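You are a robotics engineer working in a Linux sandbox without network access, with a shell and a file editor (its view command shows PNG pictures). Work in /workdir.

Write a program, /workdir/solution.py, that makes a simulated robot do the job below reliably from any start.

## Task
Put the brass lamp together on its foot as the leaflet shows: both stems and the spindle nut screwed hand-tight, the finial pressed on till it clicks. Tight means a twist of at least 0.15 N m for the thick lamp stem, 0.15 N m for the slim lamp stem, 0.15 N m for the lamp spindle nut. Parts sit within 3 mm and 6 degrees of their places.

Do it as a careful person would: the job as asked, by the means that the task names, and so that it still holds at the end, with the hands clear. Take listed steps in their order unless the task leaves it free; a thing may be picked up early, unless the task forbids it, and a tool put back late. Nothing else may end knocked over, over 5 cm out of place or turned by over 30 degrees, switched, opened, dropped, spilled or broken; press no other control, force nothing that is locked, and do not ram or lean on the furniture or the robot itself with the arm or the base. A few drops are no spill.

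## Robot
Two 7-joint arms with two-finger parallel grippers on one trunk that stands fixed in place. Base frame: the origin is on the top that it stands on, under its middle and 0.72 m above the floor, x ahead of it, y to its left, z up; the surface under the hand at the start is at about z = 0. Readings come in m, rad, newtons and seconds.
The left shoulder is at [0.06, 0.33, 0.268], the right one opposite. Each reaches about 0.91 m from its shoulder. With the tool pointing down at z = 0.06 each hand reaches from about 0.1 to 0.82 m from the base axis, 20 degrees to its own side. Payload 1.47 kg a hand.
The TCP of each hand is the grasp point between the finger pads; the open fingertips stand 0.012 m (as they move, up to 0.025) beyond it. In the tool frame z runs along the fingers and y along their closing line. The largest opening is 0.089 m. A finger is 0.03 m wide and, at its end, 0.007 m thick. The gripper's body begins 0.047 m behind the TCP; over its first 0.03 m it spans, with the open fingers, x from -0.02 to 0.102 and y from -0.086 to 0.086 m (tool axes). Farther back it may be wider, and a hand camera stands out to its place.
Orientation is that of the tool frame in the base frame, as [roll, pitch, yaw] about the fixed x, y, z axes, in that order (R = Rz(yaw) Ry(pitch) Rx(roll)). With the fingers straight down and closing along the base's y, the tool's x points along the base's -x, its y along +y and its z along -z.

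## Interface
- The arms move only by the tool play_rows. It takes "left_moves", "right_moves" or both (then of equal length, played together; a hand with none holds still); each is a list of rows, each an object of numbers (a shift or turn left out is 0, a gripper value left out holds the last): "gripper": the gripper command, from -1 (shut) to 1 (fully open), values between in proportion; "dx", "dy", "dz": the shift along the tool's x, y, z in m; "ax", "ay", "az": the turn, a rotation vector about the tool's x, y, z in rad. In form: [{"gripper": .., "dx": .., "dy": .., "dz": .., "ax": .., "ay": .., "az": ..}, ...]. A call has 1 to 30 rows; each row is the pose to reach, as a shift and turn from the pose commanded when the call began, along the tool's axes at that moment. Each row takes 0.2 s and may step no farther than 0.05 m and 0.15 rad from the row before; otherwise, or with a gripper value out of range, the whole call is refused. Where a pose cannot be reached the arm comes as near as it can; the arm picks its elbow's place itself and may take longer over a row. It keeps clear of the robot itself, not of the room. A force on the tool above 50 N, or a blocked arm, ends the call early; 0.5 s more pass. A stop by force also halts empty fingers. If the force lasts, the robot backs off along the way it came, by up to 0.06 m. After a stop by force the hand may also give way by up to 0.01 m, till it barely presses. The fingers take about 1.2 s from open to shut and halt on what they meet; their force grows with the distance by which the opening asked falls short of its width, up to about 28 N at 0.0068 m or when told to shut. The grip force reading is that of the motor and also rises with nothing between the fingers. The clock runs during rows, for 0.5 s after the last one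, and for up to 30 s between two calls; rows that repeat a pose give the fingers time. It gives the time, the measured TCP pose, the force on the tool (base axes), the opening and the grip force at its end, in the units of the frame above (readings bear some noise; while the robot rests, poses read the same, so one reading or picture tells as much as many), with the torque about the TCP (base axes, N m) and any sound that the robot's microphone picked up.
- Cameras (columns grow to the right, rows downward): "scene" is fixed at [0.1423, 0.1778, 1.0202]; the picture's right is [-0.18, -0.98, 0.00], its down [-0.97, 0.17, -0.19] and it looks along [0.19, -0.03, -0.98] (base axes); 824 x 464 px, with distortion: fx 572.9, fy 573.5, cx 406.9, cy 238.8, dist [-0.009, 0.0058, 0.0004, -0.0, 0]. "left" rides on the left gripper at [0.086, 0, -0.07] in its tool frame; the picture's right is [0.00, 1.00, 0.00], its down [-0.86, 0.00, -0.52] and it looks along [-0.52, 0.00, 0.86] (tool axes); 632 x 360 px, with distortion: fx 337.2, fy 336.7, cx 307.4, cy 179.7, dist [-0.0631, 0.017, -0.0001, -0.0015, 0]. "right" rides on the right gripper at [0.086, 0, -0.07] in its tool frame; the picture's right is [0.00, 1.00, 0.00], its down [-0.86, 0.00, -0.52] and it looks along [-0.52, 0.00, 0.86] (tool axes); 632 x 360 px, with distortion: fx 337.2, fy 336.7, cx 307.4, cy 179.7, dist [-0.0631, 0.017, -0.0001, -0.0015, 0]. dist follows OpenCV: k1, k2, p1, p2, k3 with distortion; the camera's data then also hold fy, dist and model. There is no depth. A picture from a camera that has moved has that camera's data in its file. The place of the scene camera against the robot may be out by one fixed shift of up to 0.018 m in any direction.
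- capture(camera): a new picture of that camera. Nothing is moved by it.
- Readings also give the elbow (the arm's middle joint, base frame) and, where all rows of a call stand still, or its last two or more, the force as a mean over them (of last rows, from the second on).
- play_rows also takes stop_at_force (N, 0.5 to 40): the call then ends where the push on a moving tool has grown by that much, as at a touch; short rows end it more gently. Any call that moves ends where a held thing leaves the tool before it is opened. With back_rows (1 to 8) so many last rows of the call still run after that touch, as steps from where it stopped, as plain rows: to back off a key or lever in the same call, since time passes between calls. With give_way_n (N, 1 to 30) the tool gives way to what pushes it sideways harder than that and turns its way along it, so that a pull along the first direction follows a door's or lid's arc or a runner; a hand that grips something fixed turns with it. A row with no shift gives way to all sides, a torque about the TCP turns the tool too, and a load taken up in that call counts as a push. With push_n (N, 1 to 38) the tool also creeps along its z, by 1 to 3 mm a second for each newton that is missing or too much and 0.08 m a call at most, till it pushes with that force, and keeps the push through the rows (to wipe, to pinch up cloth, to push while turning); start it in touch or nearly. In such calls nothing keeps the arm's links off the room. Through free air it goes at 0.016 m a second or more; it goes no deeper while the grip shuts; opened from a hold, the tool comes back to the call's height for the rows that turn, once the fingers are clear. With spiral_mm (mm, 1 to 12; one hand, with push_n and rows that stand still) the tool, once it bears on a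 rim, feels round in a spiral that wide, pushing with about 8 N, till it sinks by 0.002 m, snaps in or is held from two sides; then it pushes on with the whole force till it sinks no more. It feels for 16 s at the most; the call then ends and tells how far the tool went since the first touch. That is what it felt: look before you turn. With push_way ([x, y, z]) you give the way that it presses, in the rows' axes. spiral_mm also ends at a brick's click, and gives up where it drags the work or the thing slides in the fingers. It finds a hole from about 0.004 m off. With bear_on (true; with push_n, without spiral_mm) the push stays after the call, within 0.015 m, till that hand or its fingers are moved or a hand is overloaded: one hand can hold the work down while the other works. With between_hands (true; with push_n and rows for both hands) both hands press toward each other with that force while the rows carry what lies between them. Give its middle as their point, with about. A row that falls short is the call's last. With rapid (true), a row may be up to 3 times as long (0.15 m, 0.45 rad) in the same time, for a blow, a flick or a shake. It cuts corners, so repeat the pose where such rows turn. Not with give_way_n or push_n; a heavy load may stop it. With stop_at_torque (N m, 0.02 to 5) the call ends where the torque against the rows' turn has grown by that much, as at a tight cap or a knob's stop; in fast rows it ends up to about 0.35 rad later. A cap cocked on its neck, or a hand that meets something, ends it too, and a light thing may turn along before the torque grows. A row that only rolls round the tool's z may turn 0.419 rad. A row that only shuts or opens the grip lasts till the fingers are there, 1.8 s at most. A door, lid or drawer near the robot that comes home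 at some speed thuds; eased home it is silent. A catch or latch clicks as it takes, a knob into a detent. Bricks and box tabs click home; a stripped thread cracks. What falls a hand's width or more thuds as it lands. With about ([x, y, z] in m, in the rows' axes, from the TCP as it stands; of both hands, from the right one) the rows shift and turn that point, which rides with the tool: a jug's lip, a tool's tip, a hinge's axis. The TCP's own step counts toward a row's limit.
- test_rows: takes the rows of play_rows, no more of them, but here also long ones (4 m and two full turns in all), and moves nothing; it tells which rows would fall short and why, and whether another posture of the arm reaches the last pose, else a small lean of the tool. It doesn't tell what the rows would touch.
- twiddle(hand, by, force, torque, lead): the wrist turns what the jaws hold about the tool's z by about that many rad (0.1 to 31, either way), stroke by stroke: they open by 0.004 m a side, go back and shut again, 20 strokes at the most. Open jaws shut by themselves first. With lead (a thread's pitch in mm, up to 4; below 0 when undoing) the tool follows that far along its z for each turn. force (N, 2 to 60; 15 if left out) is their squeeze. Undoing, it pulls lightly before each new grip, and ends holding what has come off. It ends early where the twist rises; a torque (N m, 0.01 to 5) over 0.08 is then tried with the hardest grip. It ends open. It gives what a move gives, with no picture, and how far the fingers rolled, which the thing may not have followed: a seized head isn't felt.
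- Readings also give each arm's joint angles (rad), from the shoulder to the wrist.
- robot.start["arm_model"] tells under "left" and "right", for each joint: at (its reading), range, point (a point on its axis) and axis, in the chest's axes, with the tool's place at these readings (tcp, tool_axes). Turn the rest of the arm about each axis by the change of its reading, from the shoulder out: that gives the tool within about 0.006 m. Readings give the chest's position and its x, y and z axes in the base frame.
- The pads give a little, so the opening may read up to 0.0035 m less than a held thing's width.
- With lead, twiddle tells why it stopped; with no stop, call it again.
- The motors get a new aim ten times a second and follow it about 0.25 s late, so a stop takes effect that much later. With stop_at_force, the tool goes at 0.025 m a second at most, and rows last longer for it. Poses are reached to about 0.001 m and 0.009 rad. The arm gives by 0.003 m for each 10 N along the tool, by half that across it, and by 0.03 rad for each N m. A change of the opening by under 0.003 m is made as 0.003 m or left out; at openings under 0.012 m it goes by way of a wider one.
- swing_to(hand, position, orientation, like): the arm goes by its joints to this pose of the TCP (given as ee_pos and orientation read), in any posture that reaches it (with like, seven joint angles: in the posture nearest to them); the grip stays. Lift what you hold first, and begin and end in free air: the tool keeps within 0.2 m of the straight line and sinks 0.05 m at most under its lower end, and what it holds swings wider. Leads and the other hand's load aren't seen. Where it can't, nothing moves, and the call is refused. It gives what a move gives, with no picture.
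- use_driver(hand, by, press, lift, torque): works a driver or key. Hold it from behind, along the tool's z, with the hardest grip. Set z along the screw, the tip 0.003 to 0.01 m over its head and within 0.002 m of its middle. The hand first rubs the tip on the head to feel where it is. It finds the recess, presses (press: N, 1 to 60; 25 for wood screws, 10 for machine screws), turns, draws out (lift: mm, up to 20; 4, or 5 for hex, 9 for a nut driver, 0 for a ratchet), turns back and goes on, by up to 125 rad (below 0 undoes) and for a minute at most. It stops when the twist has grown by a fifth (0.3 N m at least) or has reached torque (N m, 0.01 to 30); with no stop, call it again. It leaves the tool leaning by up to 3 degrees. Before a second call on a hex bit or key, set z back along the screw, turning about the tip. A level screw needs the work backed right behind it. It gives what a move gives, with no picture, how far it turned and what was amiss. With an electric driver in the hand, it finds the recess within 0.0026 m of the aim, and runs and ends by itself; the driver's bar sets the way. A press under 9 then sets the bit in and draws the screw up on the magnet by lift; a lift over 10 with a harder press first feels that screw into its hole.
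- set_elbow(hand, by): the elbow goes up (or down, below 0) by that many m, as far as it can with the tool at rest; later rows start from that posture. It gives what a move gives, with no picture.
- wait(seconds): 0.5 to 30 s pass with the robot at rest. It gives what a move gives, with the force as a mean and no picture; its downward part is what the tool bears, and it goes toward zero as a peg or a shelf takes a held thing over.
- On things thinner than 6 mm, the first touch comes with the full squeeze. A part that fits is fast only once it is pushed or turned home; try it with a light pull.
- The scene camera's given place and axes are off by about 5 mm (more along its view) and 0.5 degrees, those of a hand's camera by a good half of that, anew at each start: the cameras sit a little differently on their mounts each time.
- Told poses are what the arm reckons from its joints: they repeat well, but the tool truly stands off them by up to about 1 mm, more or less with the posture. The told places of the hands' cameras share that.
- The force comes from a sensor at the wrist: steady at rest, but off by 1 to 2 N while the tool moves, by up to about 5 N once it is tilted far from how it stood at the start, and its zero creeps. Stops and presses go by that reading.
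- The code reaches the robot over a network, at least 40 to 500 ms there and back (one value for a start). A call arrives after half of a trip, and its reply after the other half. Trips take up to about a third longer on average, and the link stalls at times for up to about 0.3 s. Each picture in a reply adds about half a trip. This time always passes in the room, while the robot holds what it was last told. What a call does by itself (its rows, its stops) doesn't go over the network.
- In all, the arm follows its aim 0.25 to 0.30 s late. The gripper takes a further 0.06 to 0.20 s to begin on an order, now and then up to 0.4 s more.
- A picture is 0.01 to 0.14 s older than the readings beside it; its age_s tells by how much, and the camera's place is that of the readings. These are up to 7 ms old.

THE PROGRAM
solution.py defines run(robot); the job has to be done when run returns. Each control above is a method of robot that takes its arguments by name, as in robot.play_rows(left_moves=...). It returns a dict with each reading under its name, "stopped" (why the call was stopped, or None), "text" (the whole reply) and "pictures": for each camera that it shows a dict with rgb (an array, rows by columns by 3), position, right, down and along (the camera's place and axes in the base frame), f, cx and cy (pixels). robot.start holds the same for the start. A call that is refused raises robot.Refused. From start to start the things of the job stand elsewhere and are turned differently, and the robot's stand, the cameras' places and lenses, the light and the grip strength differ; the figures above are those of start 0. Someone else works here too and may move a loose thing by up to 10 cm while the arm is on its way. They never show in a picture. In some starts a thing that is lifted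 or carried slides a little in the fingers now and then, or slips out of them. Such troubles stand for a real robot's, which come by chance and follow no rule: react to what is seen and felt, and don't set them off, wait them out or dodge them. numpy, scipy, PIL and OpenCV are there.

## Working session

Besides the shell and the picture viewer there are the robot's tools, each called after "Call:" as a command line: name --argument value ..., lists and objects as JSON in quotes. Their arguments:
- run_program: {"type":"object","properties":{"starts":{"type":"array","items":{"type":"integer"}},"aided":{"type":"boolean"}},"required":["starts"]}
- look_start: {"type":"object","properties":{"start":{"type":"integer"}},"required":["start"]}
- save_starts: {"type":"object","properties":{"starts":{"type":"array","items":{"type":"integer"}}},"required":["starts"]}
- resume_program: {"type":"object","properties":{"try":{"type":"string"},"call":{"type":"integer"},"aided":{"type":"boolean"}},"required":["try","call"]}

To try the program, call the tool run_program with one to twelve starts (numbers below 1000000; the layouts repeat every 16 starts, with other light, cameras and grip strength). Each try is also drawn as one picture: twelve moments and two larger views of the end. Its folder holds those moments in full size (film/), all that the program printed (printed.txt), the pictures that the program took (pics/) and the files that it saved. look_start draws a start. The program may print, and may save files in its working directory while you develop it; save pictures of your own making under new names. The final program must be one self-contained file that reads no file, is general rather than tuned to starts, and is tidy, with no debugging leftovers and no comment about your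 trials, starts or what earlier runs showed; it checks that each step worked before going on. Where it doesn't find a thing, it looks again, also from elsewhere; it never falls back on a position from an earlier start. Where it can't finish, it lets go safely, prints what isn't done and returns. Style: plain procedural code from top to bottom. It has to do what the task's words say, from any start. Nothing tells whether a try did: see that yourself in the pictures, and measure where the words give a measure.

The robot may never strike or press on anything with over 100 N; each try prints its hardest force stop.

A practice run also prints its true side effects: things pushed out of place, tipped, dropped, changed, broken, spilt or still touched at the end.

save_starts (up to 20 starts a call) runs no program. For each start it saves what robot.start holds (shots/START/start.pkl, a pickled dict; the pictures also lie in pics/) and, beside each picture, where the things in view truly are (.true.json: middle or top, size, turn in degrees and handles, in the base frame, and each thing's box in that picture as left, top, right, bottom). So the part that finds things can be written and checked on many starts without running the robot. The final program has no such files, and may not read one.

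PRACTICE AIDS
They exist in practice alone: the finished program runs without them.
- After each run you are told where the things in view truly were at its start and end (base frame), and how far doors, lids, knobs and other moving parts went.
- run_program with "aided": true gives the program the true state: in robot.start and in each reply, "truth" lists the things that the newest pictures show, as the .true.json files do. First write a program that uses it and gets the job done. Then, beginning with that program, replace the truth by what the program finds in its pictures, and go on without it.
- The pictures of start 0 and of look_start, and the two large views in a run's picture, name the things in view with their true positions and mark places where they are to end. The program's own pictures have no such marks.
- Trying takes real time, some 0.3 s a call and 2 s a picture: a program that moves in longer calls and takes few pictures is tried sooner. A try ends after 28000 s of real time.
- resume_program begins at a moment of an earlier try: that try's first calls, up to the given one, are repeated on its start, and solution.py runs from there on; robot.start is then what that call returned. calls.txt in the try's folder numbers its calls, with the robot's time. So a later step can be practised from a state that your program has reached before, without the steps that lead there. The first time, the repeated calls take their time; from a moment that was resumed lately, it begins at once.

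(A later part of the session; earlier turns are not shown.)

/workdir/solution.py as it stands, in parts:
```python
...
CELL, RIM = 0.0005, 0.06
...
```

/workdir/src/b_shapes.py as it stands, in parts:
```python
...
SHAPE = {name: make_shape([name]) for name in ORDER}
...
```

```bash
cd /workdir; ls; ls src dev; wc -l src/*; cat src/a_head.py src/b_shapes.py
```

```text
dev
pics
runs
shots
solution.py
src
start0
dev:
kin.py
lib0.py
lib1.py
probe.py
prof.py
prof2.py
pt.py
t2.py
t3.py
t4.py
t5.py
vt.py
zoom.py

src:
a_head.py
b_shapes.py
c_vision.py
d_arm.py
e_move.py
f_find.py
g_plan.py
   55 src/a_head.py
   68 src/b_shapes.py
  250 src/c_vision.py
  109 src/d_arm.py
  127 src/e_move.py
   73 src/f_find.py
  140 src/g_plan.py
  822 total
"""Puts the brass lamp together on its foot, in the order of the leaflet.

The hand nearer to the blue board does the work, and its camera finds the parts by their outlines. A part that
lies on its side, or that the hand can't take from above, is first stood on a free spot of the board.

A part is a dict with its name, the middle of its underside (p) and its axes (R, with z toward its top).
A pose of the tool is a pair p, R. Lengths are in m unless a name says mm.
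"""
import itertools

import cv2
import numpy as np
from scipy.spatial.transform import Rotation

ORDER = ['dish', 'thick stem', 'bead', 'collar', 'slim stem', 'bowl', 'nut', 'finial']
SCREWED = ['thick stem', 'slim stem', 'nut']

# Outlines of the turned parts, as (height, radius) from the underside up.
OUTLINE_MM = {
    'foot': [(0, 56), (4, 56), (9.5, 42), (17.5, 35.5), (28, 18), (30, 15), (34, 15), (34, 3.8), (49, 3.8)],
    'dish': [(0, 25), (5, 41), (13, 49.7), (14, 49.7)],
    'thick stem': [(0, 13.1), (4.7, 13.1), (8, 10.5), (13.7, 10.5), (20.8, 15.8), (32.5, 15.8), (46.6, 10.5),
                   (52, 10.5), (53.2, 13.1), (57.3, 13.1), (57.3, 3.6), (96, 3.6)],
    'bead': [(0, 12.3), (2, 16.3), (6.3, 19.8), (13.7, 19.8), (18, 16.3), (20, 12.3)],
    'collar': [(0, 25.8), (10, 25.8)],
    'slim stem': [(0, 12.6), (3.7, 12.6), (7.7, 9), (34, 9), (38.5, 12.6), (42.2, 12.6), (42.2, 3.5), (57, 3.5)],
    'bowl': [(0, 18), (6, 32), (17, 40.1), (18, 40.1)],
    'nut': [(0, 12.1), (27, 12.1), (27.6, 8.2), (31, 8.2), (31, 3.9), (40, 3.9)],
    'finial': [(0, 11.4), (3.8, 11.4), (6.8, 12.6), (18.7, 12.6), (36, 2.2), (44, 0.8)],
}
SPOUT_GROWTH, SPOUT_ANGLE = 0.18, 0.125
# The height on each part at which the next one sits.
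SHOULDER_MM = {'foot': 34, 'dish': 6, 'thick stem': 57.3, 'bead': 20, 'collar': 10, 'slim stem': 42.2, 'bowl': 6,
               'nut': 31, 'finial': 44}
# Where a part is gripped: its width there, the opening to come with, the heights between which the pads bear,
# and the height of the fingertips in a grip from above.
GRIP_MM = {
    'dish': (27, 33, 3, 6, 3),
    'thick stem': (31.6, 46, 21, 32.5, 26.5),
    'bead': (38.5, 52, 6.3, 13.7, 3),
    'collar': (50, 64, 2, 9, 2),
    'slim stem': (25.2, 39, 38.5, 42.2, 2),
    'bowl': (80, 89, 16, 18, 5),
    'nut': (24.2, 38, 9, 23, 9),
    'finial': (25.2, 39, 8, 18.7, 3),
}
BOWL_SIDE = 1
BOARD_TOP = 0.009
WIDEST = 0.089
UP = np.array([0.0, 0.0, 1.0])
DOWN = np.diag([-1.0, 1.0, -1.0])
CELL, RIM = 0.0005, 0.06

# The robot, its last reply, the hand at work and what is known of the scene.
S = {}


# ---------------------------------------------------------------- shapes

def turn(vector):
    return Rotation.from_rotvec(vector).as_matrix()


def about(axis, degrees):
    return turn(np.multiply.outer(np.radians(degrees), np.eye(3)['xyz'.index(axis)]))


def make_shape(names):
    """Measures of a stack of turned parts, and the signed distance to it on a grid of height and radius."""
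    bases = np.cumsum([0] + [SHOULDER_MM[name] for name in names])
    outlines = [np.add(OUTLINE_MM[name], (base, 0)) / 1000 for name, base in zip(names, bases)]
    height, radius = np.vstack(outlines).max(0)
    grid = np.stack(np.meshgrid(np.arange(-RIM, height + RIM, CELL), np.arange(0, radius + RIM, CELL)), -1)
    fields = []
    for outline in outlines:
        corners = np.vstack([outline[0] * (1, 0), outline, outline[-1] * (1, 0)])
        field = np.full(grid.shape[:2], np.inf)
        for a, b in zip(corners, corners[1:]):
            share = np.clip((grid - a) @ (b - a) / ((b - a) @ (b - a)), 0, 1)
            field = np.minimum(field, np.linalg.norm(grid - a - share[..., None] * (b - a), axis=-1))
        fields.append(np.where(grid[..., 1] < np.interp(grid[..., 0], *outline.T, left=0, right=0), -field, field))
    return {'field': np.float32(np.min(fields, 0)), 'height': height, 'radius': radius, 'shoulder': bases[-1] / 1000,
            'waist': outlines[0][outlines[0][:, 1] == radius, 0].mean(), 'size': np.hypot(height / 2, 1.2 * radius)}


SHAPE = {name: make_shape([name]) for name in ORDER}


def middle(part):
    return part['p'] + part['R'][:, 2] * SHAPE[part['name']]['height'] / 2


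def distance(part, points):
    """Signed distance from a part to points (rows by columns by 3)."""
    x, y, z = np.moveaxis(((points - part['p']) @ part['R']).astype(np.float32), -1, 0)
    radius = np.sqrt(x * x + y * y)
    if part['name'] == 'bowl':
        off_spout = (np.arctan2(y, x) + np.pi / 5) % (2 * np.pi / 5) - np.pi / 5
        radius = radius / (1 + SPOUT_GROWTH * np.exp(-(off_spout / SPOUT_ANGLE) ** 2))
    return cv2.remap(SHAPE[part['name']]['field'], (z + RIM) / CELL, radius / CELL, cv2.INTER_LINEAR,
                     borderMode=cv2.BORDER_REPLICATE)


def ray_gaps(part, eye, rays):
    """By how much each ray from the eye misses a part (below 0 where it hits)."""
    if not len(rays):
        return np.zeros(0)
    size = SHAPE[part['name']]['size']
    depth = rays @ (middle(part) - eye)
    for span, count in ((size, 41), (size / 20, 13)):
        depths = depth[:, None] + np.linspace(-span, span, count)
        gaps = distance(part, eye + depths[..., None] * rays[:, None])
        depth = depths[np.arange(len(rays)), gaps.argmin(1)]
    return gaps.min(1)


def upright(part):
    return part['R'][2, 2] > 0.9999


def fingertip(width):
    """How far the fingertips stand beyond the TCP at this opening."""
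    return np.sqrt(0.055 ** 2 - (width / 2 - 0.008) ** 2) - 0.0299
```

```bash
cd /workdir; cat src/c_vision.py
```

```text
# ---------------------------------------------------------------- seeing

def pixel_rays(picture, pixels):
    lens = np.array([[picture['f'], 0, picture['cx']], [0, picture['fy'], picture['cy']], [0, 0, 1]])
    flat = cv2.undistortPoints(np.float64(pixels).reshape(-1, 1, 2), lens, np.array(picture['dist']))[:, 0]
    rays = np.column_stack([flat, np.ones(len(flat))])
    return rays / np.linalg.norm(rays, axis=1, keepdims=True)


def camera_pose(view, mount=None):
    """Where the camera stood, with the measured error of its mount taken out."""
    mount = S['mount'] if mount is None else mount
    axes = np.array([view['right'], view['down'], view['along']]).T
    return view['position'] + axes @ mount[:3], axes @ turn(mount[3:] / 0.3)


def project(view, points):
    eye, axes = camera_pose(view)
    local = (points - eye) @ axes
    x, y = np.moveaxis(np.clip(local[..., :2] / np.maximum(local[..., 2:], 1e-3), -3, 3), -1, 0)
    k1, k2, p1, p2, _ = view['dist']
    r2 = x * x + y * y
    scale = 1 + k1 * r2 + k2 * r2 * r2 + 2 * p1 * y + 2 * p2 * x
    return np.stack([view['cx'] + view['f'] * (x * scale + p2 * r2),
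                     view['cy'] + view['fy'] * (y * scale + p1 * r2)], -1).astype(np.float32)


def study(picture, pose=None, width=None):
    """A picture with its brass and its blue marked, what the fingers leave free, and rays along the brass's edges."""
    view = dict(picture)
    red, green, blue = np.moveaxis(cv2.GaussianBlur(np.float32(picture['rgb']), (0, 0), 0.7), -1, 0)
    rows, columns = red.shape
    view['blue'] = (blue > 1.3 * red + 5) & (blue > 1.1 * green)
    view['rays'] = pixel_rays(picture, np.stack(np.meshgrid(np.arange(columns), np.arange(rows)), -1))
    free = np.pad(np.ones((rows - 8, columns - 8), np.uint8), 4)
    for side in (-1, 1) if pose else ():
        tip = fingertip(width) + 0.002
        box = np.array([(x, side * (width / 2 + y), z) for x in (-0.017, 0.017)
                        for y, z in ((-0.002, tip), (0.009, tip), (-0.002, -0.03), (0.022, -0.03))])
        cv2.fillConvexPoly(free, cv2.convexHull(np.int32(project(view, pose[0] + box @ pose[1].T))), 0)
    view['free'] = free > 0

    yellow = (red + green - 2 * blue) / (red + green + 2 * blue + 40)
    contours = cv2.findContours(np.uint8(yellow > 0.19), cv2.RETR_EXTERNAL, cv2.CHAIN_APPROX_NONE)[0]
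    contours = [contour for contour in contours if len(contour) > 20]
    brass = cv2.drawContours(np.zeros((rows, columns), np.uint8), contours, -1, 1, -1)
    x, y = np.vstack([np.zeros((1, 1, 2), int)] + contours)[:, 0].T
    slope = np.stack(np.gradient(cv2.GaussianBlur(np.float32(brass), (0, 0), 1.5))[::-1], -1)[y, x]
    outward = -slope / (np.linalg.norm(slope, axis=1, keepdims=True) + 1e-9)
    steps = np.arange(-3, 3.1, 0.5)
    across = np.float32(np.column_stack([x, y])[:, None] + steps[:, None] * outward[:, None])
    fall = np.maximum(-np.diff(cv2.remap(yellow, across, None, cv2.INTER_LINEAR), axis=1), 0) ** 3 + 1e-12
    edge = np.column_stack([x, y]) + outward * (fall @ (steps[1:] - 0.25) / fall.sum(1))[:, None]
    view['edge'] = pixel_rays(picture, edge)[view['free'][y, x]]
    view['brass'] = brass > 0
    return view


def toward(part, eye, rays, margin):
    """Which of the rays pass near a part."""
    way = middle(part) - eye
    return rays @ way > np.sqrt(max(way @ way - (SHAPE[part['name']]['size'] + margin) ** 2, 0))


def edge_rays(part, view, margin):
    eye, axes = camera_pose(view)
    rays = view['edge'][toward(part, eye, view['edge'] @ axes.T, margin)]
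    return rays[::len(rays) // 200 + 1]


def adjust(gaps, slack, gates):
    """The change, each entry about within its slack, that closes the gaps; gaps over the gate count less and less."""
    change = np.zeros(len(slack))
    prior = np.diag((0.002 / np.array(slack)) ** 2)
    for gate in gates:
        now = gaps(change)
        slopes = np.column_stack([gaps(change + 2e-4 * unit) - gaps(change - 2e-4 * unit)
                                  for unit in np.eye(len(slack))]) / 4e-4
        weighted = slopes.T / (1 + (now / gate) ** 2) ** 2
        change -= np.linalg.solve(weighted @ slopes + prior, weighted @ now + prior @ change)
    return change


def moved(part, change):
    """A part shifted by change[:3] and turned about its middle by change[3:], given as arcs of 0.03 m radius."""
    rotation = turn(change[3:] / 0.03)
    return dict(part, p=middle(part) + change[:3] + rotation @ (part['p'] - middle(part)), R=rotation @ part['R'])


def fit(part, views, ways, slack=0.01):
    """Moves a part along the given ways (rows of shift and turn) till its outline lies on the edges in the views."""
    sights = []
    for view in views:
        eye, axes = camera_pose(view)
        sights.append((eye, edge_rays(part, view, 0.012) @ axes.T))

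    def gaps(change):
        trial = moved(part, change @ ways)
        return np.concatenate([ray_gaps(trial, *sight) for sight in sights])

    gates = [0.008, 0.006, 0.004, 0.003, 0.002, 0.002, 0.0015, 0.001, 0.001]
    return moved(part, adjust(gaps, np.broadcast_to(slack, len(ways)), gates) @ ways)


def pixels_near(part, view, most=30000):
    """The numbers of the pixels about a part, and their rays' gaps to it."""
    eye, axes = camera_pose(view)
    rays = view['rays'] @ axes.T
    near = np.flatnonzero(toward(part, eye, rays, 0.006) & view['free'].ravel())
    near = near[::len(near) // most + 1]
    return near, ray_gaps(part, eye, rays[near])


def likeness(part, views):
    """From 0 to 1: how far the part's picture is brass, times how closely the edges about it follow its outline."""
    filled, followed = [], []
    for view in views:
        near, gaps = pixels_near(part, view, 1000)
        filled += list(view['brass'].ravel()[near[gaps < 0]])
        eye, axes = camera_pose(view)
        gaps = ray_gaps(part, eye, edge_rays(part, view, 0.005) @ axes.T)
        blur = 0.0005 + np.linalg.norm(middle(part) - eye) / view['f']
        followed += list(np.exp(-(gaps[gaps < 0.005] / blur) ** 2))
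    return np.sum(filled) / (len(filled) + 3) * np.sum(followed) / (len(followed) + 3)


def chart(views, key, height):
    """From above, in cells of 2 mm: the share of the views that show this colour there."""
    cells = np.stack(np.meshgrid(np.arange(-0.05, 0.75, 0.002), np.arange(-0.5, 0.8, 0.002), [height]), -1)[:, :, 0]
    total = count = 0
    for view in views:
        pixels = project(view, cells)
        count = count + cv2.remap(np.float32(view['free']), pixels, None, cv2.INTER_LINEAR)
        total = total + cv2.remap(np.float32(view['free'] & view[key]), pixels, None, cv2.INTER_LINEAR)
    return cells, np.float32(total / np.maximum(count, 1))


def find_board(views):
    cells, blue = chart(views, 'blue', BOARD_TOP)
    blue = cv2.morphologyEx(np.uint8(blue > 0.5), cv2.MORPH_OPEN, np.ones((5, 5)))
    contours = cv2.findContours(blue, cv2.RETR_EXTERNAL, cv2.CHAIN_APPROX_NONE)[0]
    if not contours:
        return None
    x, y = max(contours, key=cv2.contourArea)[:, 0].T
    centre, size, angle = cv2.minAreaRect(np.float32(cells[y, x, :2]))
    quarters = round(angle / 90)
    return {'p': np.array([*centre, 0]), 'R': about('z', angle - 90 * quarters),
            'half': np.roll(size, quarters) / 2 + 0.001}


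def over_board(points):
    """How far inside the board's edge the points lie, seen from above."""
    board = S['board']
    return (board['half'] - np.abs((points - board['p']) @ board['R'])[..., :2]).min(-1)


def resting_turns(name):
    standing = about('z', np.arange(0, 72, 8) if name == 'bowl' else np.zeros(1))
    if name in ('lamp', 'dish', 'bowl', 'collar'):
        return standing
    return np.concatenate([standing, about('z', np.arange(0, 360, 15)) @ about('y', 90)])


def guesses(name, cells, brass):
    """The few resting poses of a part whose shadows best match the chart of brass."""
    shape = SHAPE[name]
    patch = np.stack(np.meshgrid(*[np.arange(-0.08, 0.081, 0.002)] * 2, [0]), -1)[:, :, 0]
    found = []
    for R in resting_turns(name):
        offset = -R[:, 2] * shape['waist']
        gap = distance({'name': name, 'p': offset, 'R': R}, patch)
        inside, rim = gap < 0.0005, (gap > 0.003) & (gap < 0.009)
        match = cv2.filter2D(brass, -1, np.float32(inside / inside.sum() - 0.8 * rim / rim.sum()))
        for _ in range(2):
            row, column = np.unravel_index(match.argmax(), match.shape)
            p = cells[row, column] + offset
            p[2] = (BOARD_TOP if over_board(cells[row, column]) > 0 else 0) + (1 - R[2, 2]) * shape['radius']
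            found.append((match.max(), {'name': name, 'p': p, 'R': R}))
            cv2.circle(match, (int(column), int(row)), 15, -1, -1)
    best = []
    for match, part in sorted(found, key=lambda item: -item[0]):
        if match > max(0.3, 0.6 * max(found, key=lambda item: item[0])[0]) and all(np.linalg.norm(middle(part) - middle(other)) > 0.03
                               or part['R'][:, 2] @ other['R'][:, 2] < 0.5 for other in best):
            best.append(part)
    return best[:8]


def stood(part, floor):
    """The part set exactly upright at this height."""
    return dict(part, p=np.array([*middle(part)[:2], floor]),
                R=about('z', np.degrees(np.arctan2(part['R'][1, 0], part['R'][0, 0]))))


FREE, FLAT = np.eye(6), np.eye(6)[[0, 1, 5]]


def locate(guess, views):
    """Fits a part to the views. One that stands about upright, clear of the board's edge, stands exactly so."""
    part = fit(guess, views, FREE, [0.02, 0.02, 0.01, 0.02, 0.02, 0.02])
    inside = over_board(middle(part))
    floor = BOARD_TOP if inside > 0 else 0
    if part['R'][2, 2] > 0.9 and abs(part['p'][2] - floor) < 0.012:
        level = fit(stood(part, floor), views, FLAT)
        if likeness(level, views) > likeness(part, views) * (0.6 if abs(inside) > 0.01 else 0.9):
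            return level
    return part


def without(view, parts):
    """The view with the pictures of these parts blanked out."""
    view = dict(view, free=view['free'].copy())
    eye, axes = camera_pose(view)
    for part in parts:
        near, gaps = pixels_near(part, view, 250000)
        view['free'].ravel()[near[gaps < 0.002]] = False
        view['edge'] = view['edge'][ray_gaps(part, eye, view['edge'] @ axes.T) > 0.002]
    return view


def find_parts(names, views, spot=None):
    """Tries the named parts on the brass in the views (about one spot, if given), the best likeness first."""
    cells, brass = chart(views, 'brass', 0.02)
    if spot is not None:
        brass[np.linalg.norm((cells - spot)[..., :2], axis=-1) > 0.06] = 0
    brass[over_board(cells) < -0.2] = 0
    fits = [locate(guess, views) for name in names for guess in guesses(name, cells, brass)]
    found = {}
    for score, part in sorted(((likeness(part, views), part) for part in fits), key=lambda item: -item[0]):
        apart = all(distance(other, middle(part)[None, None]) > 0.002 for other in found.values())
        if score > 0.5 and apart and part['name'] not in found:
            found[part['name']] = part
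    return found


def calibrate(views, parts):
    """Measures the error of the hand camera's mount from views of upright parts from several sides."""
    mount = S['mount']
    parts = [stood(part, BOARD_TOP) for part in parts]
    sights = [(k, view, edge_rays(part, view, 0.008)) for k, part in enumerate(parts) for view in views]

    def gaps(change):
        trials = [moved(part, shift @ FLAT[:2]) for part, shift in zip(parts, change[6:].reshape(-1, 2))]
        poses = [camera_pose(view, mount + change[:6]) for _, view, _ in sights]
        return np.concatenate([ray_gaps(trials[k], eye, rays @ axes.T)
                               for (k, _, rays), (eye, axes) in zip(sights, poses)])

    gates = [0.006, 0.004, 0.002, 0.001, 0.001, 0.0007]
    S['mount'] = mount + adjust(gaps, [0.003] * 6 + [0.01] * 2 * len(parts), gates)[:6]
```

```bash
cd /workdir; cat src/d_arm.py src/e_move.py src/f_find.py
```

```text
# ---------------------------------------------------------------- the arms and the room they have

def arm_frames(hand, postures):
    """Joint points, joint axes and tool poses for postures (n by 7)."""
    model = S['model'][hand]
    R, p = np.tile(np.eye(3), (len(postures), 1, 1)), np.tile(S['chest'], (len(postures), 1))
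    points, axes = [], []
    for point, axis, angle in zip(np.array(model['point']), np.array(model['axis']), (postures - model['at']).T):
        points.append(R @ point + p)
        axes.append(R @ axis)
        R = R @ turn(np.outer(angle, axis))
        p = points[-1] - R @ point
    return np.stack(points, 1), np.stack(axes, 1), R @ model['tcp'] + p, R @ np.transpose(model['tool_axes'])


def shoulder(hand):
    return S['chest'] + S['model'][hand]['point'][0]


def solve_arm(hand, p, R, seed=None):
    """Postures with the elbow up for tool poses, and which of them truly reach theirs, well inside the joints' ranges."""
    low, high = np.array(S['model'][hand]['range']).T + np.outer([1, -1], [0.3, 0.3, 0.3, 0.07, 0.4, 0.5, 0.25])
    if seed is None:
        way = p - 0.25 * R[:, :, 2] - shoulder(hand)
        postures = np.tile([0, 0.2, 0, 1.9, 0, 1.3, 0], (len(p), 1))
        postures[:, 0] = S['model'][hand]['axis'][0][2] * np.arctan2(way[:, 1], way[:, 0])
        _, axes, _, now = arm_frames(hand, postures)
        across = np.einsum('nij,ni->nj', now, R[:, :, 1])
        postures[:, 6] = np.arctan2(-across[:, 0], across[:, 1]) * np.sum(axes[:, 6] * now[:, :, 2], 1)
    else:
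        postures = seed * [1, 1, 0, 1, 1, 1, 1]
    for _ in range(40 if seed is None else 20):
        points, axes, tcp, now = arm_frames(hand, postures)
        miss = np.hstack([p - tcp, 0.3 * Rotation.from_matrix(R @ now.transpose(0, 2, 1)).as_rotvec()])
        slopes = np.concatenate([np.cross(axes, tcp[:, None] - points), 0.3 * axes], 2)
        slopes[:, 2] = 0
        step = (slopes @ np.linalg.solve(slopes.transpose(0, 2, 1) @ slopes + 2e-4 * np.eye(6), miss[..., None]))[..., 0]
        postures += step / np.maximum(1, np.abs(step).max(1, keepdims=True) / 0.3)
        postures[:, 6] = (postures[:, 6] + np.pi) % (2 * np.pi) - np.pi
        postures[:, :6] = np.clip(postures[:, :6], low[:6], high[:6])
    return postures, (np.linalg.norm(miss, axis=1) < 0.0005) & (np.abs(postures[:, 6]) < high[6])


def hand_balls(*widths):
    """Balls (x, y, z, radius) in the tool's frame that cover the gripper, its camera and its fingers at these openings."""
    balls = [(0, -0.03, -0.072, 0.025), (0, 0, -0.072, 0.025), (0, 0.03, -0.072, 0.025), (0, -0.012, -0.11, 0.043),
             (0, 0.012, -0.11, 0.043), (0, 0, -0.16, 0.055), (0, 0, -0.2, 0.06), (0, 0, -0.25, 0.07),
             (0.084, -0.01, -0.078, 0.028), (0.084, 0.01, -0.078, 0.028), (0.065, 0, -0.12, 0.035)]
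    for width, side in itertools.product(widths, (-1, 1)):
        finger = [(x, y, back, 0) for x in np.linspace(-0.015, 0.015, 5)
                  for y, back in ((0, 0), (0.007, 0), (0, 0.01), (0.013, 0.01), (0, 0.023), (0.013, 0.023))]
        finger += [(0, 0.012, 0.042, 0.017), (0, 0.025, 0.062, 0.018)]
        balls += [(x, side * (width / 2 + y), fingertip(width) - back, radius) for x, y, back, radius in finger]
    return np.array(balls)


def held_balls(held):
    """Points on a part, given in the tool's frame, as balls."""
    rings = [(radius * np.cos(angle), radius * np.sin(angle), height)
             for height, radius in OUTLINE_MM[held['name']] + [(0, 0), (0, 12)]
             for angle in np.linspace(0, 2 * np.pi, int(radius / 2) + 1)]
    return np.column_stack([held['p'] + np.array(rings) / 1000 @ held['R'].T, np.zeros(len(rings))])


def floor_gaps(points):
    """How far the points are from the table and the board."""
    return np.minimum(points[..., 2], np.maximum(points[..., 2] - BOARD_TOP, -over_board(points)))


def robot_gaps(points):
    """How far the points are from the room that the robot keeps round the arm's column and its camera mast."""
    off_column = np.linalg.norm((points - shoulder(S['hand']))[..., :2], axis=-1)
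    around_shoulder = np.linalg.norm(points - shoulder(S['hand']), axis=-1) - 0.13
    return np.minimum.reduce([off_column - 0.08, around_shoulder, np.linalg.norm(points[..., :2], axis=-1) - 0.08])


def room_gaps(points, parts):
    """How far the points are from the parts, and from the room left to the leaflet and the tea things round the board."""
    x, y, z = np.moveaxis((points - S['board']['p']) @ S['board']['R'], -1, 0)
    far, left, right = S['board']['half'][0] - x, S['board']['half'][1] - y, S['board']['half'][1] + y
    zones = [(0.81 * (far + 0.053) + 0.59 * z, z - 0.28),
             (left + 0.03, z - 0.085, far - 0.3), (left + 0.075, z - 0.175, far - 0.38),
             (right + 0.045, z - 0.025, far - 0.32), (right + 0.035, z - 0.105, far - 0.09),
             (right + 0.14, z - 0.2, far - 0.11)]
    return np.minimum.reduce([np.maximum.reduce(zone) for zone in zones] + [distance(part, points) for part in parts])


def placed(balls, p, R):
    return p[:, None] + balls[:, :3] @ R.transpose(0, 2, 1)


def clearance(p, R, balls, parts):
    """For tool poses, the least gap from the balls to the floor and the robot, and that to all else."""
    points = placed(balls, p, R)
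    return ((np.minimum(floor_gaps(points), robot_gaps(points)) - balls[:, 3]).min(1),
            (room_gaps(points, parts) - balls[:, 3]).min(1))


def arm_clearance(postures, parts):
    """The least gap from the wrist and the forearm to the things in the room."""
    joints = arm_frames(S['hand'], postures)[0]
    points = joints[:, 4:5] + np.array([0, 0.25, 0.5, 0.75])[:, None] * (joints[:, 3:4] - joints[:, 4:5])
    return (np.minimum(floor_gaps(points), room_gaps(points, parts)) - [0.065, 0.085, 0.1, 0.1]).min(1)


def other_parts(name=None):
    return [part for part in S['parts'].values() if part['name'] != name]


# ---------------------------------------------------------------- moving

def ask(control, **arguments):
    S['reply'] = getattr(S['robot'], control)(**arguments)
    return S['reply']


def reading(name):
    return np.array(S['reply'][f"{S['hand']}_{name}"])


def tool():
    return reading('ee_pos'), Rotation.from_euler('xyz', reading('orientation')).as_matrix()


def play(rows, **options):
    """Plays rows; true if they ran to their end."""
    reply = ask('play_rows', **{S['hand'] + '_moves': rows}, **options)
    return not reply['stopped'] and 'out of reach' not in reply['text']


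def rows_to(p, R, step):
    here, axes = tool()
    way = np.concatenate([(p - here) @ axes, Rotation.from_matrix(axes.T @ R).as_rotvec()])
    count = int(np.clip(max(np.linalg.norm(way[:3]) / step, np.linalg.norm(way[3:]) / 0.06) + 0.99, 1, 30))
    return [dict(zip(('dx', 'dy', 'dz', 'ax', 'ay', 'az'), (way * (k + 1) / count).tolist())) for k in range(count)]


def move(p, R, step=0.015, **options):
    return play(rows_to(p, R, step), **options)


def shift(way, step=0.015, **options):
    p, R = tool()
    return move(p + way, R, step, **options)


def set_grip(width):
    play([{'gripper': float(np.clip(2 * width / WIDEST - 1, -1, 1))}])


def swing(hand, posture):
    _, _, p, R = arm_frames(hand, posture[None])
    try:
        return not ask('swing_to', hand=hand, position=p[0].tolist(), like=posture.tolist(),
                       orientation=Rotation.from_matrix(R[0]).as_euler('xyz').tolist())['stopped']
    except S['robot'].Refused:
        return False


def go(goal):
    """Swings the arm to a posture by the quickest way that keeps it, and what it holds, clear. True if it got there."""
    hand = S['hand']
    balls = hand_balls(reading('gripper_width'))
    if S['held']:
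        balls = np.vstack([balls, held_balls(S['held'])])
    ends = np.array([reading('joint angles'), goal])
    _, _, p, R = arm_frames(hand, ends)
    rises = np.repeat([0.05, 0.11, 0.18, 0.27], 2)[:, None] * UP
    raised = solve_arm(hand, np.tile(p, (4, 1)) + rises, np.tile(R, (4, 1, 1)), np.tile(ends, (4, 1)))[0]
    high = [[turned, -0.35, 0, 1.9, 0, 1.35, ends[:, 6].mean()] for turned in np.linspace(*ends[:, 0], 3)]
    stops = np.vstack([ends, raised, high])
    known = {}

    def is_free(leg):
        if leg not in known:
            postures = np.linspace(stops[leg[0]], stops[leg[1]], 40)
            _, _, p, R = arm_frames(hand, postures)
            gaps = np.min([*clearance(p, R, balls, other_parts()), arm_clearance(postures, other_parts())], 0)
            along = np.cumsum(np.linalg.norm(np.diff(p, axis=0, prepend=p[:1]), axis=1))
            wanted = np.full(len(gaps), 0.018)
            if leg[0] == 0:
                wanted = np.minimum(wanted, gaps[0] - 0.002 + 0.1 * along)
            if leg[1] == 1:
                wanted = np.minimum(wanted, gaps[-1] - 0.002 + 0.1 * (along[-1] - along))
            known[leg] = np.all(gaps > wanted)
        return known[leg]

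    routes = [(0, *via, 1) for count in range(4) for via in itertools.permutations(range(2, len(stops)), count)]
    for route in sorted(routes, key=lambda route: np.sum(1.5 + np.abs(np.diff(stops[list(route)], axis=0)).max(1))):
        if all(is_free(leg) for leg in zip(route, route[1:])):
            return all(swing(hand, stops[k]) for k in route[1:])
    return False


def reachable(p, R, parts, back=None):
    """Postures for tool poses (or for those poses shifted by back), and which of them the arm can safely take."""
    postures, good = solve_arm(S['hand'], p, R)
    good &= arm_clearance(postures, parts) > 0
    if back is not None:
        near = postures
        postures, also = solve_arm(S['hand'], p + back, R, near)
        good &= also & (np.abs(postures - near).max(1) < 0.7)
    return postures, good


def effort(postures):
    return np.abs(postures - reading('joint angles')).max(1)


def picture():
    ask('wait', seconds=0.5)
    return study(S['robot'].capture(camera=S['hand'])['pictures'][S['hand']], tool(), reading('gripper_width'))


def look_at(target, reach, earlier=(), heading=None):
    """A view of the target from about this far, from another side than the earlier views; None if there is none."""
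    yaw, lean, far = np.reshape(np.meshgrid(np.arange(0, 360, 20), [0, 15, 30, 45, 60], [1, 1.2, 1.5]), (3, -1))
    R = about('z', yaw) @ about('y', lean) @ DOWN
    sight = R @ [-0.517, 0, 0.856]
    eye = target - reach * far[:, None] * sight
    p = eye - R @ [0.086, 0, -0.07]
    postures, good = reachable(p, R, other_parts())
    good &= np.min(clearance(p, R, hand_balls(WIDEST), other_parts()), 0) > 0.02
    cost = 0.2 * effort(postures) + 4 * far + np.abs(lean - 20) / 60
    line = np.linspace(target - 0.08 * sight, eye, 12, axis=1)
    cost += 5 * (np.minimum(robot_gaps(line) + 0.02, room_gaps(line, other_parts())).min(1) < 0.02)
    for view in earlier:
        cost += 20 * np.maximum(sight @ view['along'] - 0.85, 0)
    if heading is not None:
        cost += 2 - 2 * np.cos(np.radians(yaw - heading))
    for k in [k for k in np.argsort(cost) if good[k]][:6]:
        if go(postures[k]):
            return picture()
    return None


# ---------------------------------------------------------------- finding the parts

def overview(spread):
    """Views from above of the board and what is about it."""
    board = S['board']
    views = []
    for corner, heading in (((1, 1), 200), ((1, -1), 160), ((-1, -1), 110), ((-1, 1), 250)):
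        offset = spread * np.array([*corner, 0]) * (0.7, 1, 0) - (0.02, 0, 0)
        views.append(look_at(board['p'] + board['R'] @ offset, 0.42, heading=heading))
    return [view for view in views if view]


def measure_camera():
    """Finds the board and the foot, and measures the camera's error on the foot. Gives the views of the board."""
    for spread in (0.1, 0.17, 0.05):
        views = overview(spread)
        S['board'] = find_board(views) or S['board']
        found = find_parts(['lamp', 'dish', 'bowl'], views)
        if 'lamp' in found:
            break
    else:
        raise RuntimeError('the foot was not found')
    S['parts'] = {'lamp': stood(found['lamp'], BOARD_TOP)}
    foot = S['parts']['lamp']['p']
    outward = np.degrees(np.arctan2(*(foot - shoulder(S['hand']))[1::-1]))
    postures, good = solve_arm(S['hand'], foot + np.outer([0.125, 0.19, 0.125, 0.19], UP),
                               about('z', outward + np.array([315, 225, 135, 45])) @ DOWN)
    close = [picture() for posture in postures[good] if go(posture)]
    calibrate(views + close, [part for part in found.values() if over_board(part['p']) > 0.02])
    S['board'] = find_board(views) or S['board']
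    return views


def survey(views):
    """Finds the lamp and the loose parts in these views; a small part in a new place is told from the rest from near by."""
    before = S['parts']
    lamp = locate(before['lamp'], views)
    if not upright(lamp) or likeness(lamp, views) < 0.5:
        lamp = find_parts(['lamp'], views).get('lamp')
    if not lamp or not upright(lamp):
        raise RuntimeError('the lamp was not seen standing')
    views = [without(view, [lamp]) for view in views]
    kept = {name: before[name] for name in S['loose'] if name in before and likeness(before[name], views) > 0.55}
    views = [without(view, kept.values()) for view in views]
    rough = find_parts([name for name in S['loose'] if name not in kept], views)
    S['parts'] = {'lamp': lamp, **kept, **rough}
    sure = {'lamp': lamp, **kept, **{name: rough[name] for name in ('dish', 'bowl', 'collar') if name in rough}}
    unsure = [part for name, part in rough.items() if name not in sure]
    for part in sorted(unsure, key=lambda part: np.arctan2(*(middle(part) - lamp['p'])[:2])):
        close = []
        for _ in range(2):
            close += filter(None, [look_at(middle(part), 0.19, close)])
        close = [without(view, sure.values()) for view in close]
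        found = find_parts([name for name in S['loose'] if name not in sure], close, middle(part)) if close else {}
        for name, fitted in found.items():
            if np.linalg.norm(middle(fitted) - middle(part)) < 0.025:
                sure[name] = fitted
                break
    S['parts'] = sure


def look_for(name):
    """The part as last seen; if it isn't known, the board and its surroundings are searched for it."""
    for spread in (0.1, 0.18, 0.04, 0.27):
        if name in S['parts']:
            break
        set_grip(WIDEST)
        survey(overview(spread))
    if name not in S['parts']:
        raise RuntimeError(f'the {name} was not found')
    return S['parts'][name]
```

```bash
cd /workdir; cat src/g_plan.py dev/pt.py
```

```text
# ---------------------------------------------------------------- choosing grips and spots

def grip_measures(name):
    return np.array(GRIP_MM[name]) / 1000


def in_tool(part, p, R):
    return dict(part, p=(part['p'] - p) @ R, R=R.T @ part['R'])


def in_room(held, p, R):
    return dict(held, p=p + R @ held['p'], R=R @ held['R'])


def top_grips(part, spins):
    """Tool poses that take a part from above, along its axis."""
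    width, _, _, _, tips = grip_measures(part['name'])
    if part['name'] == 'bowl':
        # The pads bear on the rim between the spouts, with the hand set off to the side away from the nearest two.
        R = part['R'] @ about('z', np.arange(0, 360, 36)) @ DOWN
        return part['p'] + part['R'][:, 2] * (tips + fingertip(width)) + 0.009 * R[:, :, 0] * np.tile([[1], [-1]], (5, 1)) * BOWL_SIDE, R
    R = part['R'] @ about('z', spins) @ DOWN
    return np.tile(part['p'] + part['R'][:, 2] * (tips + fingertip(width)), (len(R), 1)), R


def slanted_grips(part, to_stand):
    """Tool poses that take a part across its axis at any slant, as deep as the floor lets them, and how well they hold."""
    width, opening, low, high, _ = grip_measures(part['name'])
    axis = part['R'][:, 2]
    pitches = np.arange(0, 73, 8) if to_stand else np.arange(30, 151, 10)
    spin, pitch, flip, aside = np.reshape(np.meshgrid(np.arange(0, 360, 7.5), pitches, [0, 180], [-0.005, 0, 0.005]), (4, -1))
    R = part['R'] @ about('z', spin) @ about('y', pitch) @ about('z', flip) @ DOWN
    useful = (R[:, 2, 2] < -0.4) & (np.abs(R[:, 2, 1]) < 0.65)
    R, aside = R[useful], aside[useful]
    rise = UP - R[:, 2, 1:2] * R[:, :, 1]
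    rise /= rise[:, 2:]
    p = part['p'] + axis * (low + high) / 2 + R @ [0, 0, 0.011 - fingertip(width)] + aside[:, None] * np.cross(rise, R[:, :, 1])
    tips = hand_balls(width, opening)
    tips = tips[tips[:, 3] == 0]
    for _ in range(4):
        if to_stand:
            p += axis * np.maximum(0.0022 - ((placed(tips, p, R) - part['p']) @ axis).min(1), 0)[:, None]
        points = placed(tips, p, R)
        height = points[..., 2] - BOARD_TOP * (over_board(points) > -0.003)
        p += rise * np.maximum(0.0018 - height.min(1), 0)[:, None]
    x, _, z = np.moveaxis((part['p'] + np.outer(np.linspace(low, high, 7), axis) - p[:, None]) @ R, -1, 0)
    return p, R, np.clip(np.minimum(0.015 - np.abs(x), fingertip(width) - z), 0, 0.006).mean(1)


def rank_grips(part, p, R, merit, shunned):
    """Of these grips the ones that the hand has room for and the arm can reach, the best first, with their postures."""
    width, opening = grip_measures(part['name'])[:2]
    others = other_parts(part['name'])
    balls = hand_balls(width, opening)
    back = -0.06 * R[:, :, 2]
    hard, soft = np.min([clearance(p + way, R, balls, others) for way in (0, back / 3, back, 0.04 * UP)], 0)
    body = balls[balls[:, 3] > 0.02]
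    over_part = (distance(part, placed(body, p, R)) - body[:, 3]).min(1)
    merit = merit + 150 * np.minimum(soft, 0.012) + 400 * np.minimum(soft - 0.003, 0)
    for bad in shunned:
        merit = merit - 3 * (np.einsum('nij,ij->n', R, bad) > 2.85)
    kept = np.flatnonzero((hard > 0.001) & (soft > -0.003) & (over_part > 0))
    if not len(kept):
        return []
    postures, good = reachable(p[kept], R[kept], others, back[kept])
    good &= reachable(p[kept] + 0.04 * UP, R[kept], others)[1]
    merit = merit[kept] - 0.05 * effort(postures) - 0.1 * np.abs(postures[:, 4])
    return [{'pose': (p[kept[k]], R[kept[k]]), 'posture': postures[k], 'merit': merit[k]}
            for k in np.argsort(-merit) if good[k]]


def free_spot(held, to_stand, near):
    """A tool pose that sets a held part down on the board where the next grip is easy, and the posture above it."""
    name, board = held['name'], S['board']
    width, opening = grip_measures(name)[:2]
    others = other_parts(name)
    x, y = np.reshape(np.meshgrid(np.arange(-0.2, 0.21, 0.025), np.arange(-0.2, 0.21, 0.025)), (2, -1))
    spots = board['p'] + np.column_stack([x, y, np.full(len(x), BOARD_TOP)]) @ board['R'].T
    spread = SHAPE[name]['radius'] if to_stand else SHAPE[name]['size']
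    room = np.min([distance(part, spots[:, None] + np.outer([0.01, 0.05, 0.17], UP)).min(1) for part in others], 0) - spread
    room = np.minimum(room, over_board(spots) - spread + 0.01)
    outward = np.linalg.norm((spots - shoulder(S['hand']))[:, :2], axis=1)
    usable = np.flatnonzero((room > 0.025) & (outward > 0.28) & (outward < 0.6))
    spot, yaw = np.reshape(np.meshgrid(usable, np.arange(0, 360, 20)), (2, -1))
    if not len(spot):
        return None
    if to_stand:
        axes, base = about('z', yaw), spots[spot]
        R = axes @ held['R'].T
    else:
        # The closing line stays level, and the part's axis lies level too.
        across = np.cross([0, 1, 0], held['R'][:, 2])
        across *= np.sign(-across[2]) / np.linalg.norm(across)
        R = about('z', yaw) @ np.array([held['R'][:, 2], np.cross(across, held['R'][:, 2]), across])
        axes = R @ held['R']
        base = spots[spot] + SHAPE[name]['radius'] * UP - axes[:, :, 2] * SHAPE[name]['height'] / 2
    p = base - R @ held['p']
    back = -0.05 * R[:, :, 2]
    balls = hand_balls(opening)
    hard, soft = np.min([clearance(p + way, R, balls, others) for way in (0, back, 0.04 * UP)], 0)
    good = (hard > 0) & (soft > 0.008)
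    if not to_stand:
        after = about('z', np.degrees(np.arctan2(axes[:, 1, 2], axes[:, 0, 2]))) @ about('y', 22) @ about('z', 180) @ DOWN
        centre = spots[spot] + 0.035 * UP
        good &= (clearance(centre, after, balls, others)[1] > 0.012) & reachable(centre, after, others, -0.06 * after[:, :, 2])[1]
    kept = np.flatnonzero(good)
    if not len(kept):
        return None
    postures, good = reachable(p[kept], R[kept], others, np.tile(0.04 * UP, (len(kept), 1)))
    good &= solve_arm(S['hand'], (p + back)[kept], R[kept], postures)[1]
    merit = (40 * np.minimum(soft[kept], 0.04) + 25 * np.minimum(room[spot[kept]], 0.06)
             + 20 * np.minimum(arm_clearance(postures, others), 0.06) - 0.3 * np.abs(postures - near).max(1))
    k = np.argmax(np.where(good, merit, -np.inf))
    return {'pose': (p[kept[k]], R[kept[k]]), 'posture': postures[k]} if good[k] else None


def plan_grip(part, shunned):
    """The grip to take a part with, and what for: to go on the lamp, to stand it up, or only to lay it elsewhere."""
    name = part['name']
    if upright(part) or name in ('dish', 'bowl'):
        for grip in rank_grips(part, *top_grips(part, np.arange(0, 360, 10)), 0, shunned)[:1]:
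            return dict(grip, aim='lamp' if upright(part) else 'stand')
    plans = []
    for aim in ('stand', 'lay') if name not in ('dish', 'bowl') else ():
        if aim == 'lay' and (abs(part['R'][2, 2]) > 0.7 or plans and plans[0]['merit'] > 3.5):
            break
        p, R, hold = slanted_grips(part, aim == 'stand')
        firm = hold > 0.001
        merit = 700 * np.minimum(hold, 0.004) + 100 * hold - 1.5 * np.abs(R[:, 2, 1]) + 0.5 * (-R[:, 2, 2] - 1)
        tried = []
        for grip in rank_grips(part, p[firm], R[firm], merit[firm], shunned) if firm.any() else []:
            held = in_tool(part, *grip['pose'])
            if all(held['R'][:, 2] @ axis < 0.999 for axis in tried):
                tried.append(held['R'][:, 2])
                if free_spot(held, aim == 'stand', grip['posture']):
                    plans.append(dict(grip, aim=aim, merit=grip['merit'] - (aim == 'lay')))
                    break
    return max(plans, key=lambda plan: plan['merit'], default=None)
import sys,pickle,time,glob,json
exec(''.join(open(f).read() for f in sorted(glob.glob('src/[a-g]_*.py'))))
r=pickle.load(open('shots/0/start.pkl','rb'))
S.update(model=r['arm_model'],chest=np.array(r['chest position']),hand='left',reply=r,held=None,mount=np.zeros(6))
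SHAPE['lamp']=make_shape(['foot'])
KEY={'thick stem':'thick','slim stem':'slim','nut':'nut','finial':'finial','dish':'dish','bowl':'oil bowl','bead':'bead','collar':'collar','lamp':'lamp foot'}
def desc(p):
    a=p['R'][:,2]; return f"{np.round(middle(p)*1000).astype(int)} az {np.degrees(np.arctan2(a[1],a[0])):.0f} tilt {np.degrees(np.arccos(np.clip(a[2],-1,1))):.0f}"
def pdesc(part,g):
    p,R=g['pose']; return f"pitch {np.degrees(np.arccos(-R[:,2]@part['R'][:,2])):.0f} lean {np.degrees(np.arccos(-R[2,2])):.0f} roll {np.degrees(np.arcsin(R[2,1])):.0f} cam {'up' if R[2,0]>0 else 'dn'} merit {g['merit']:.1f}"
def simulate(parts,fy,tag=''):
    S['board']={'p':np.array([0.342,fy,0]),'R':np.eye(3),'half':np.array([0.17,0.215])}
    S['parts']=dict(parts); S['parts']['lamp']={'name':'lamp','p':np.array([0.302,fy,0.009]),'R':np.eye(3)}
    for i,n in enumerate(ORDER):
        SHAPE['lamp']=make_shape(['foot']+ORDER[:i]); out=f'{tag} {n[:5]:5s} {desc(S["parts"][n])}'; t=time.time(); odd=False
        for k in range(4):
            part=S['parts'][n]; g=plan_grip(part,[])
            if not g: out+=' NO PLAN'; odd=True; break
            if g['aim']=='lamp': odd|=g['merit']<1; out+=f" | top {g['merit']:.1f}"; break
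            held=in_tool(part,*g['pose']); sp=free_spot(held,g['aim']=='stand',g['posture']); new=in_room(held,*sp['pose'])
            if g['aim']=='stand': new=stood(new,0.009)
            odd|=g['merit']<3.5 or g['aim']=='lay'
            S['parts'][n]=new; out+=f" | {g['aim']} {pdesc(part,g)} -> {np.round(new['p'][:2]*1000).astype(int)}"
        if odd or '-v' in sys.argv: print(out,f'{time.time()-t:.0f}s',flush=True)
        del S['parts'][n]
def fitted(s):
    try: return pickle.load(open(f'pics/parts{s}.pkl','rb'))
    except FileNotFoundError: pass
    o=pickle.load(open(f'runs/014_start{s}/shots.pkl','rb')); S['mount']=np.zeros(6); SHAPE['lamp']=make_shape(['foot'])
    V=[study(p,(np.array(r['left_ee_pos']),Rotation.from_euler('xyz',r['left_orientation']).as_matrix()),r['left_gripper_width']) for c,p,r,t in o[:9]]
    S['board']=find_board(V[:5]); calibrate(V,list(find_parts(['lamp','dish'],V[:5]).values())); F=find_parts(['lamp']+ORDER,V[:5])
    T={t['name']:t for x in o for t in x[3]}
    c=lambda n:np.array([v for k,v in T.items() if KEY[n] in k][0]['centre'])
    if np.linalg.norm(middle(F['nut'])-c('nut'))>0.02: F['nut'],F['finial']=dict(F['finial'],name='nut'),dict(F['nut'],name='finial')
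    for n in ('thick stem','slim stem','nut','finial'):
        F[n]=locate(F[n],V); F[n]['p'][2]+=c(n)[2]-middle(F[n])[2]
    pickle.dump(F,open(f'pics/parts{s}.pkl','wb')); return F
if __name__=='__main__':
    for s in [int(a) for a in sys.argv[1:] if a[0]!='-']:
        F=fitted(s); simulate(F,round((F['lamp']['p'][1]-0.025)/0.05)*0.05+0.025,s)
```

```bash
cd /workdir; python3 - <<'E'
import re
s=open('src/b_shapes.py').read()
s=s.replace("""    return cv2.remap(SHAPE[part['name']]['field'], (z + RIM) / CELL, radius / CELL, cv2.INTER_LINEAR,
                     borderMode=cv2.BORDER_REPLICATE)
""","""    shape = SHAPE[part['name']]
    near = cv2.remap(shape['field'], (z + RIM) / CELL, radius / CELL, cv2.INTER_LINEAR, borderMode=cv2.BORDER_REPLICATE)
    return np.maximum(near, np.maximum(radius - float(shape['radius']), z - float(shape['height'])))
""")
open('src/b_shapes.py','w').write(s)
E
time python3 dev/pt.py 0 -v
```

```text
0 dish  [404 304  16] az 0 tilt 0 | top 1.8 0s
0 thick [305   9  25] az 166 tilt 91 | stand pitch 72 lean 19 roll -1 cam dn merit 4.9 -> [242   0] | top 1.7 1s
0 bead  [208 320  19] az 0 tilt 0 | stand pitch 24 lean 24 roll 0 cam dn merit 4.9 -> [417 300] | top 1.8 1s
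0 colla [306 336  14] az 0 tilt 0 | top 1.8 0s
0 slim  [171 148  19] az -53 tilt 77 | stand pitch 72 lean 5 roll -0 cam dn merit 5.1 -> [342  25] | top 1.7 0s
0 bowl  [447  90  18] az 0 tilt 0 | top 1.7 0s
0 nut   [150 229  12] az -134 tilt 91 NO PLAN 0s
0 finia [546 328  10] az -57 tilt 110 | lay pitch 80 lean 31 roll 5 cam up merit 2.4 -> [400 289] | stand pitch 72 lean 18 roll -0 cam dn merit 4.9 -> [417  25] | top 1.7 2s
real	0m5.839s
user	0m5.767s
sys	0m0.292s
```

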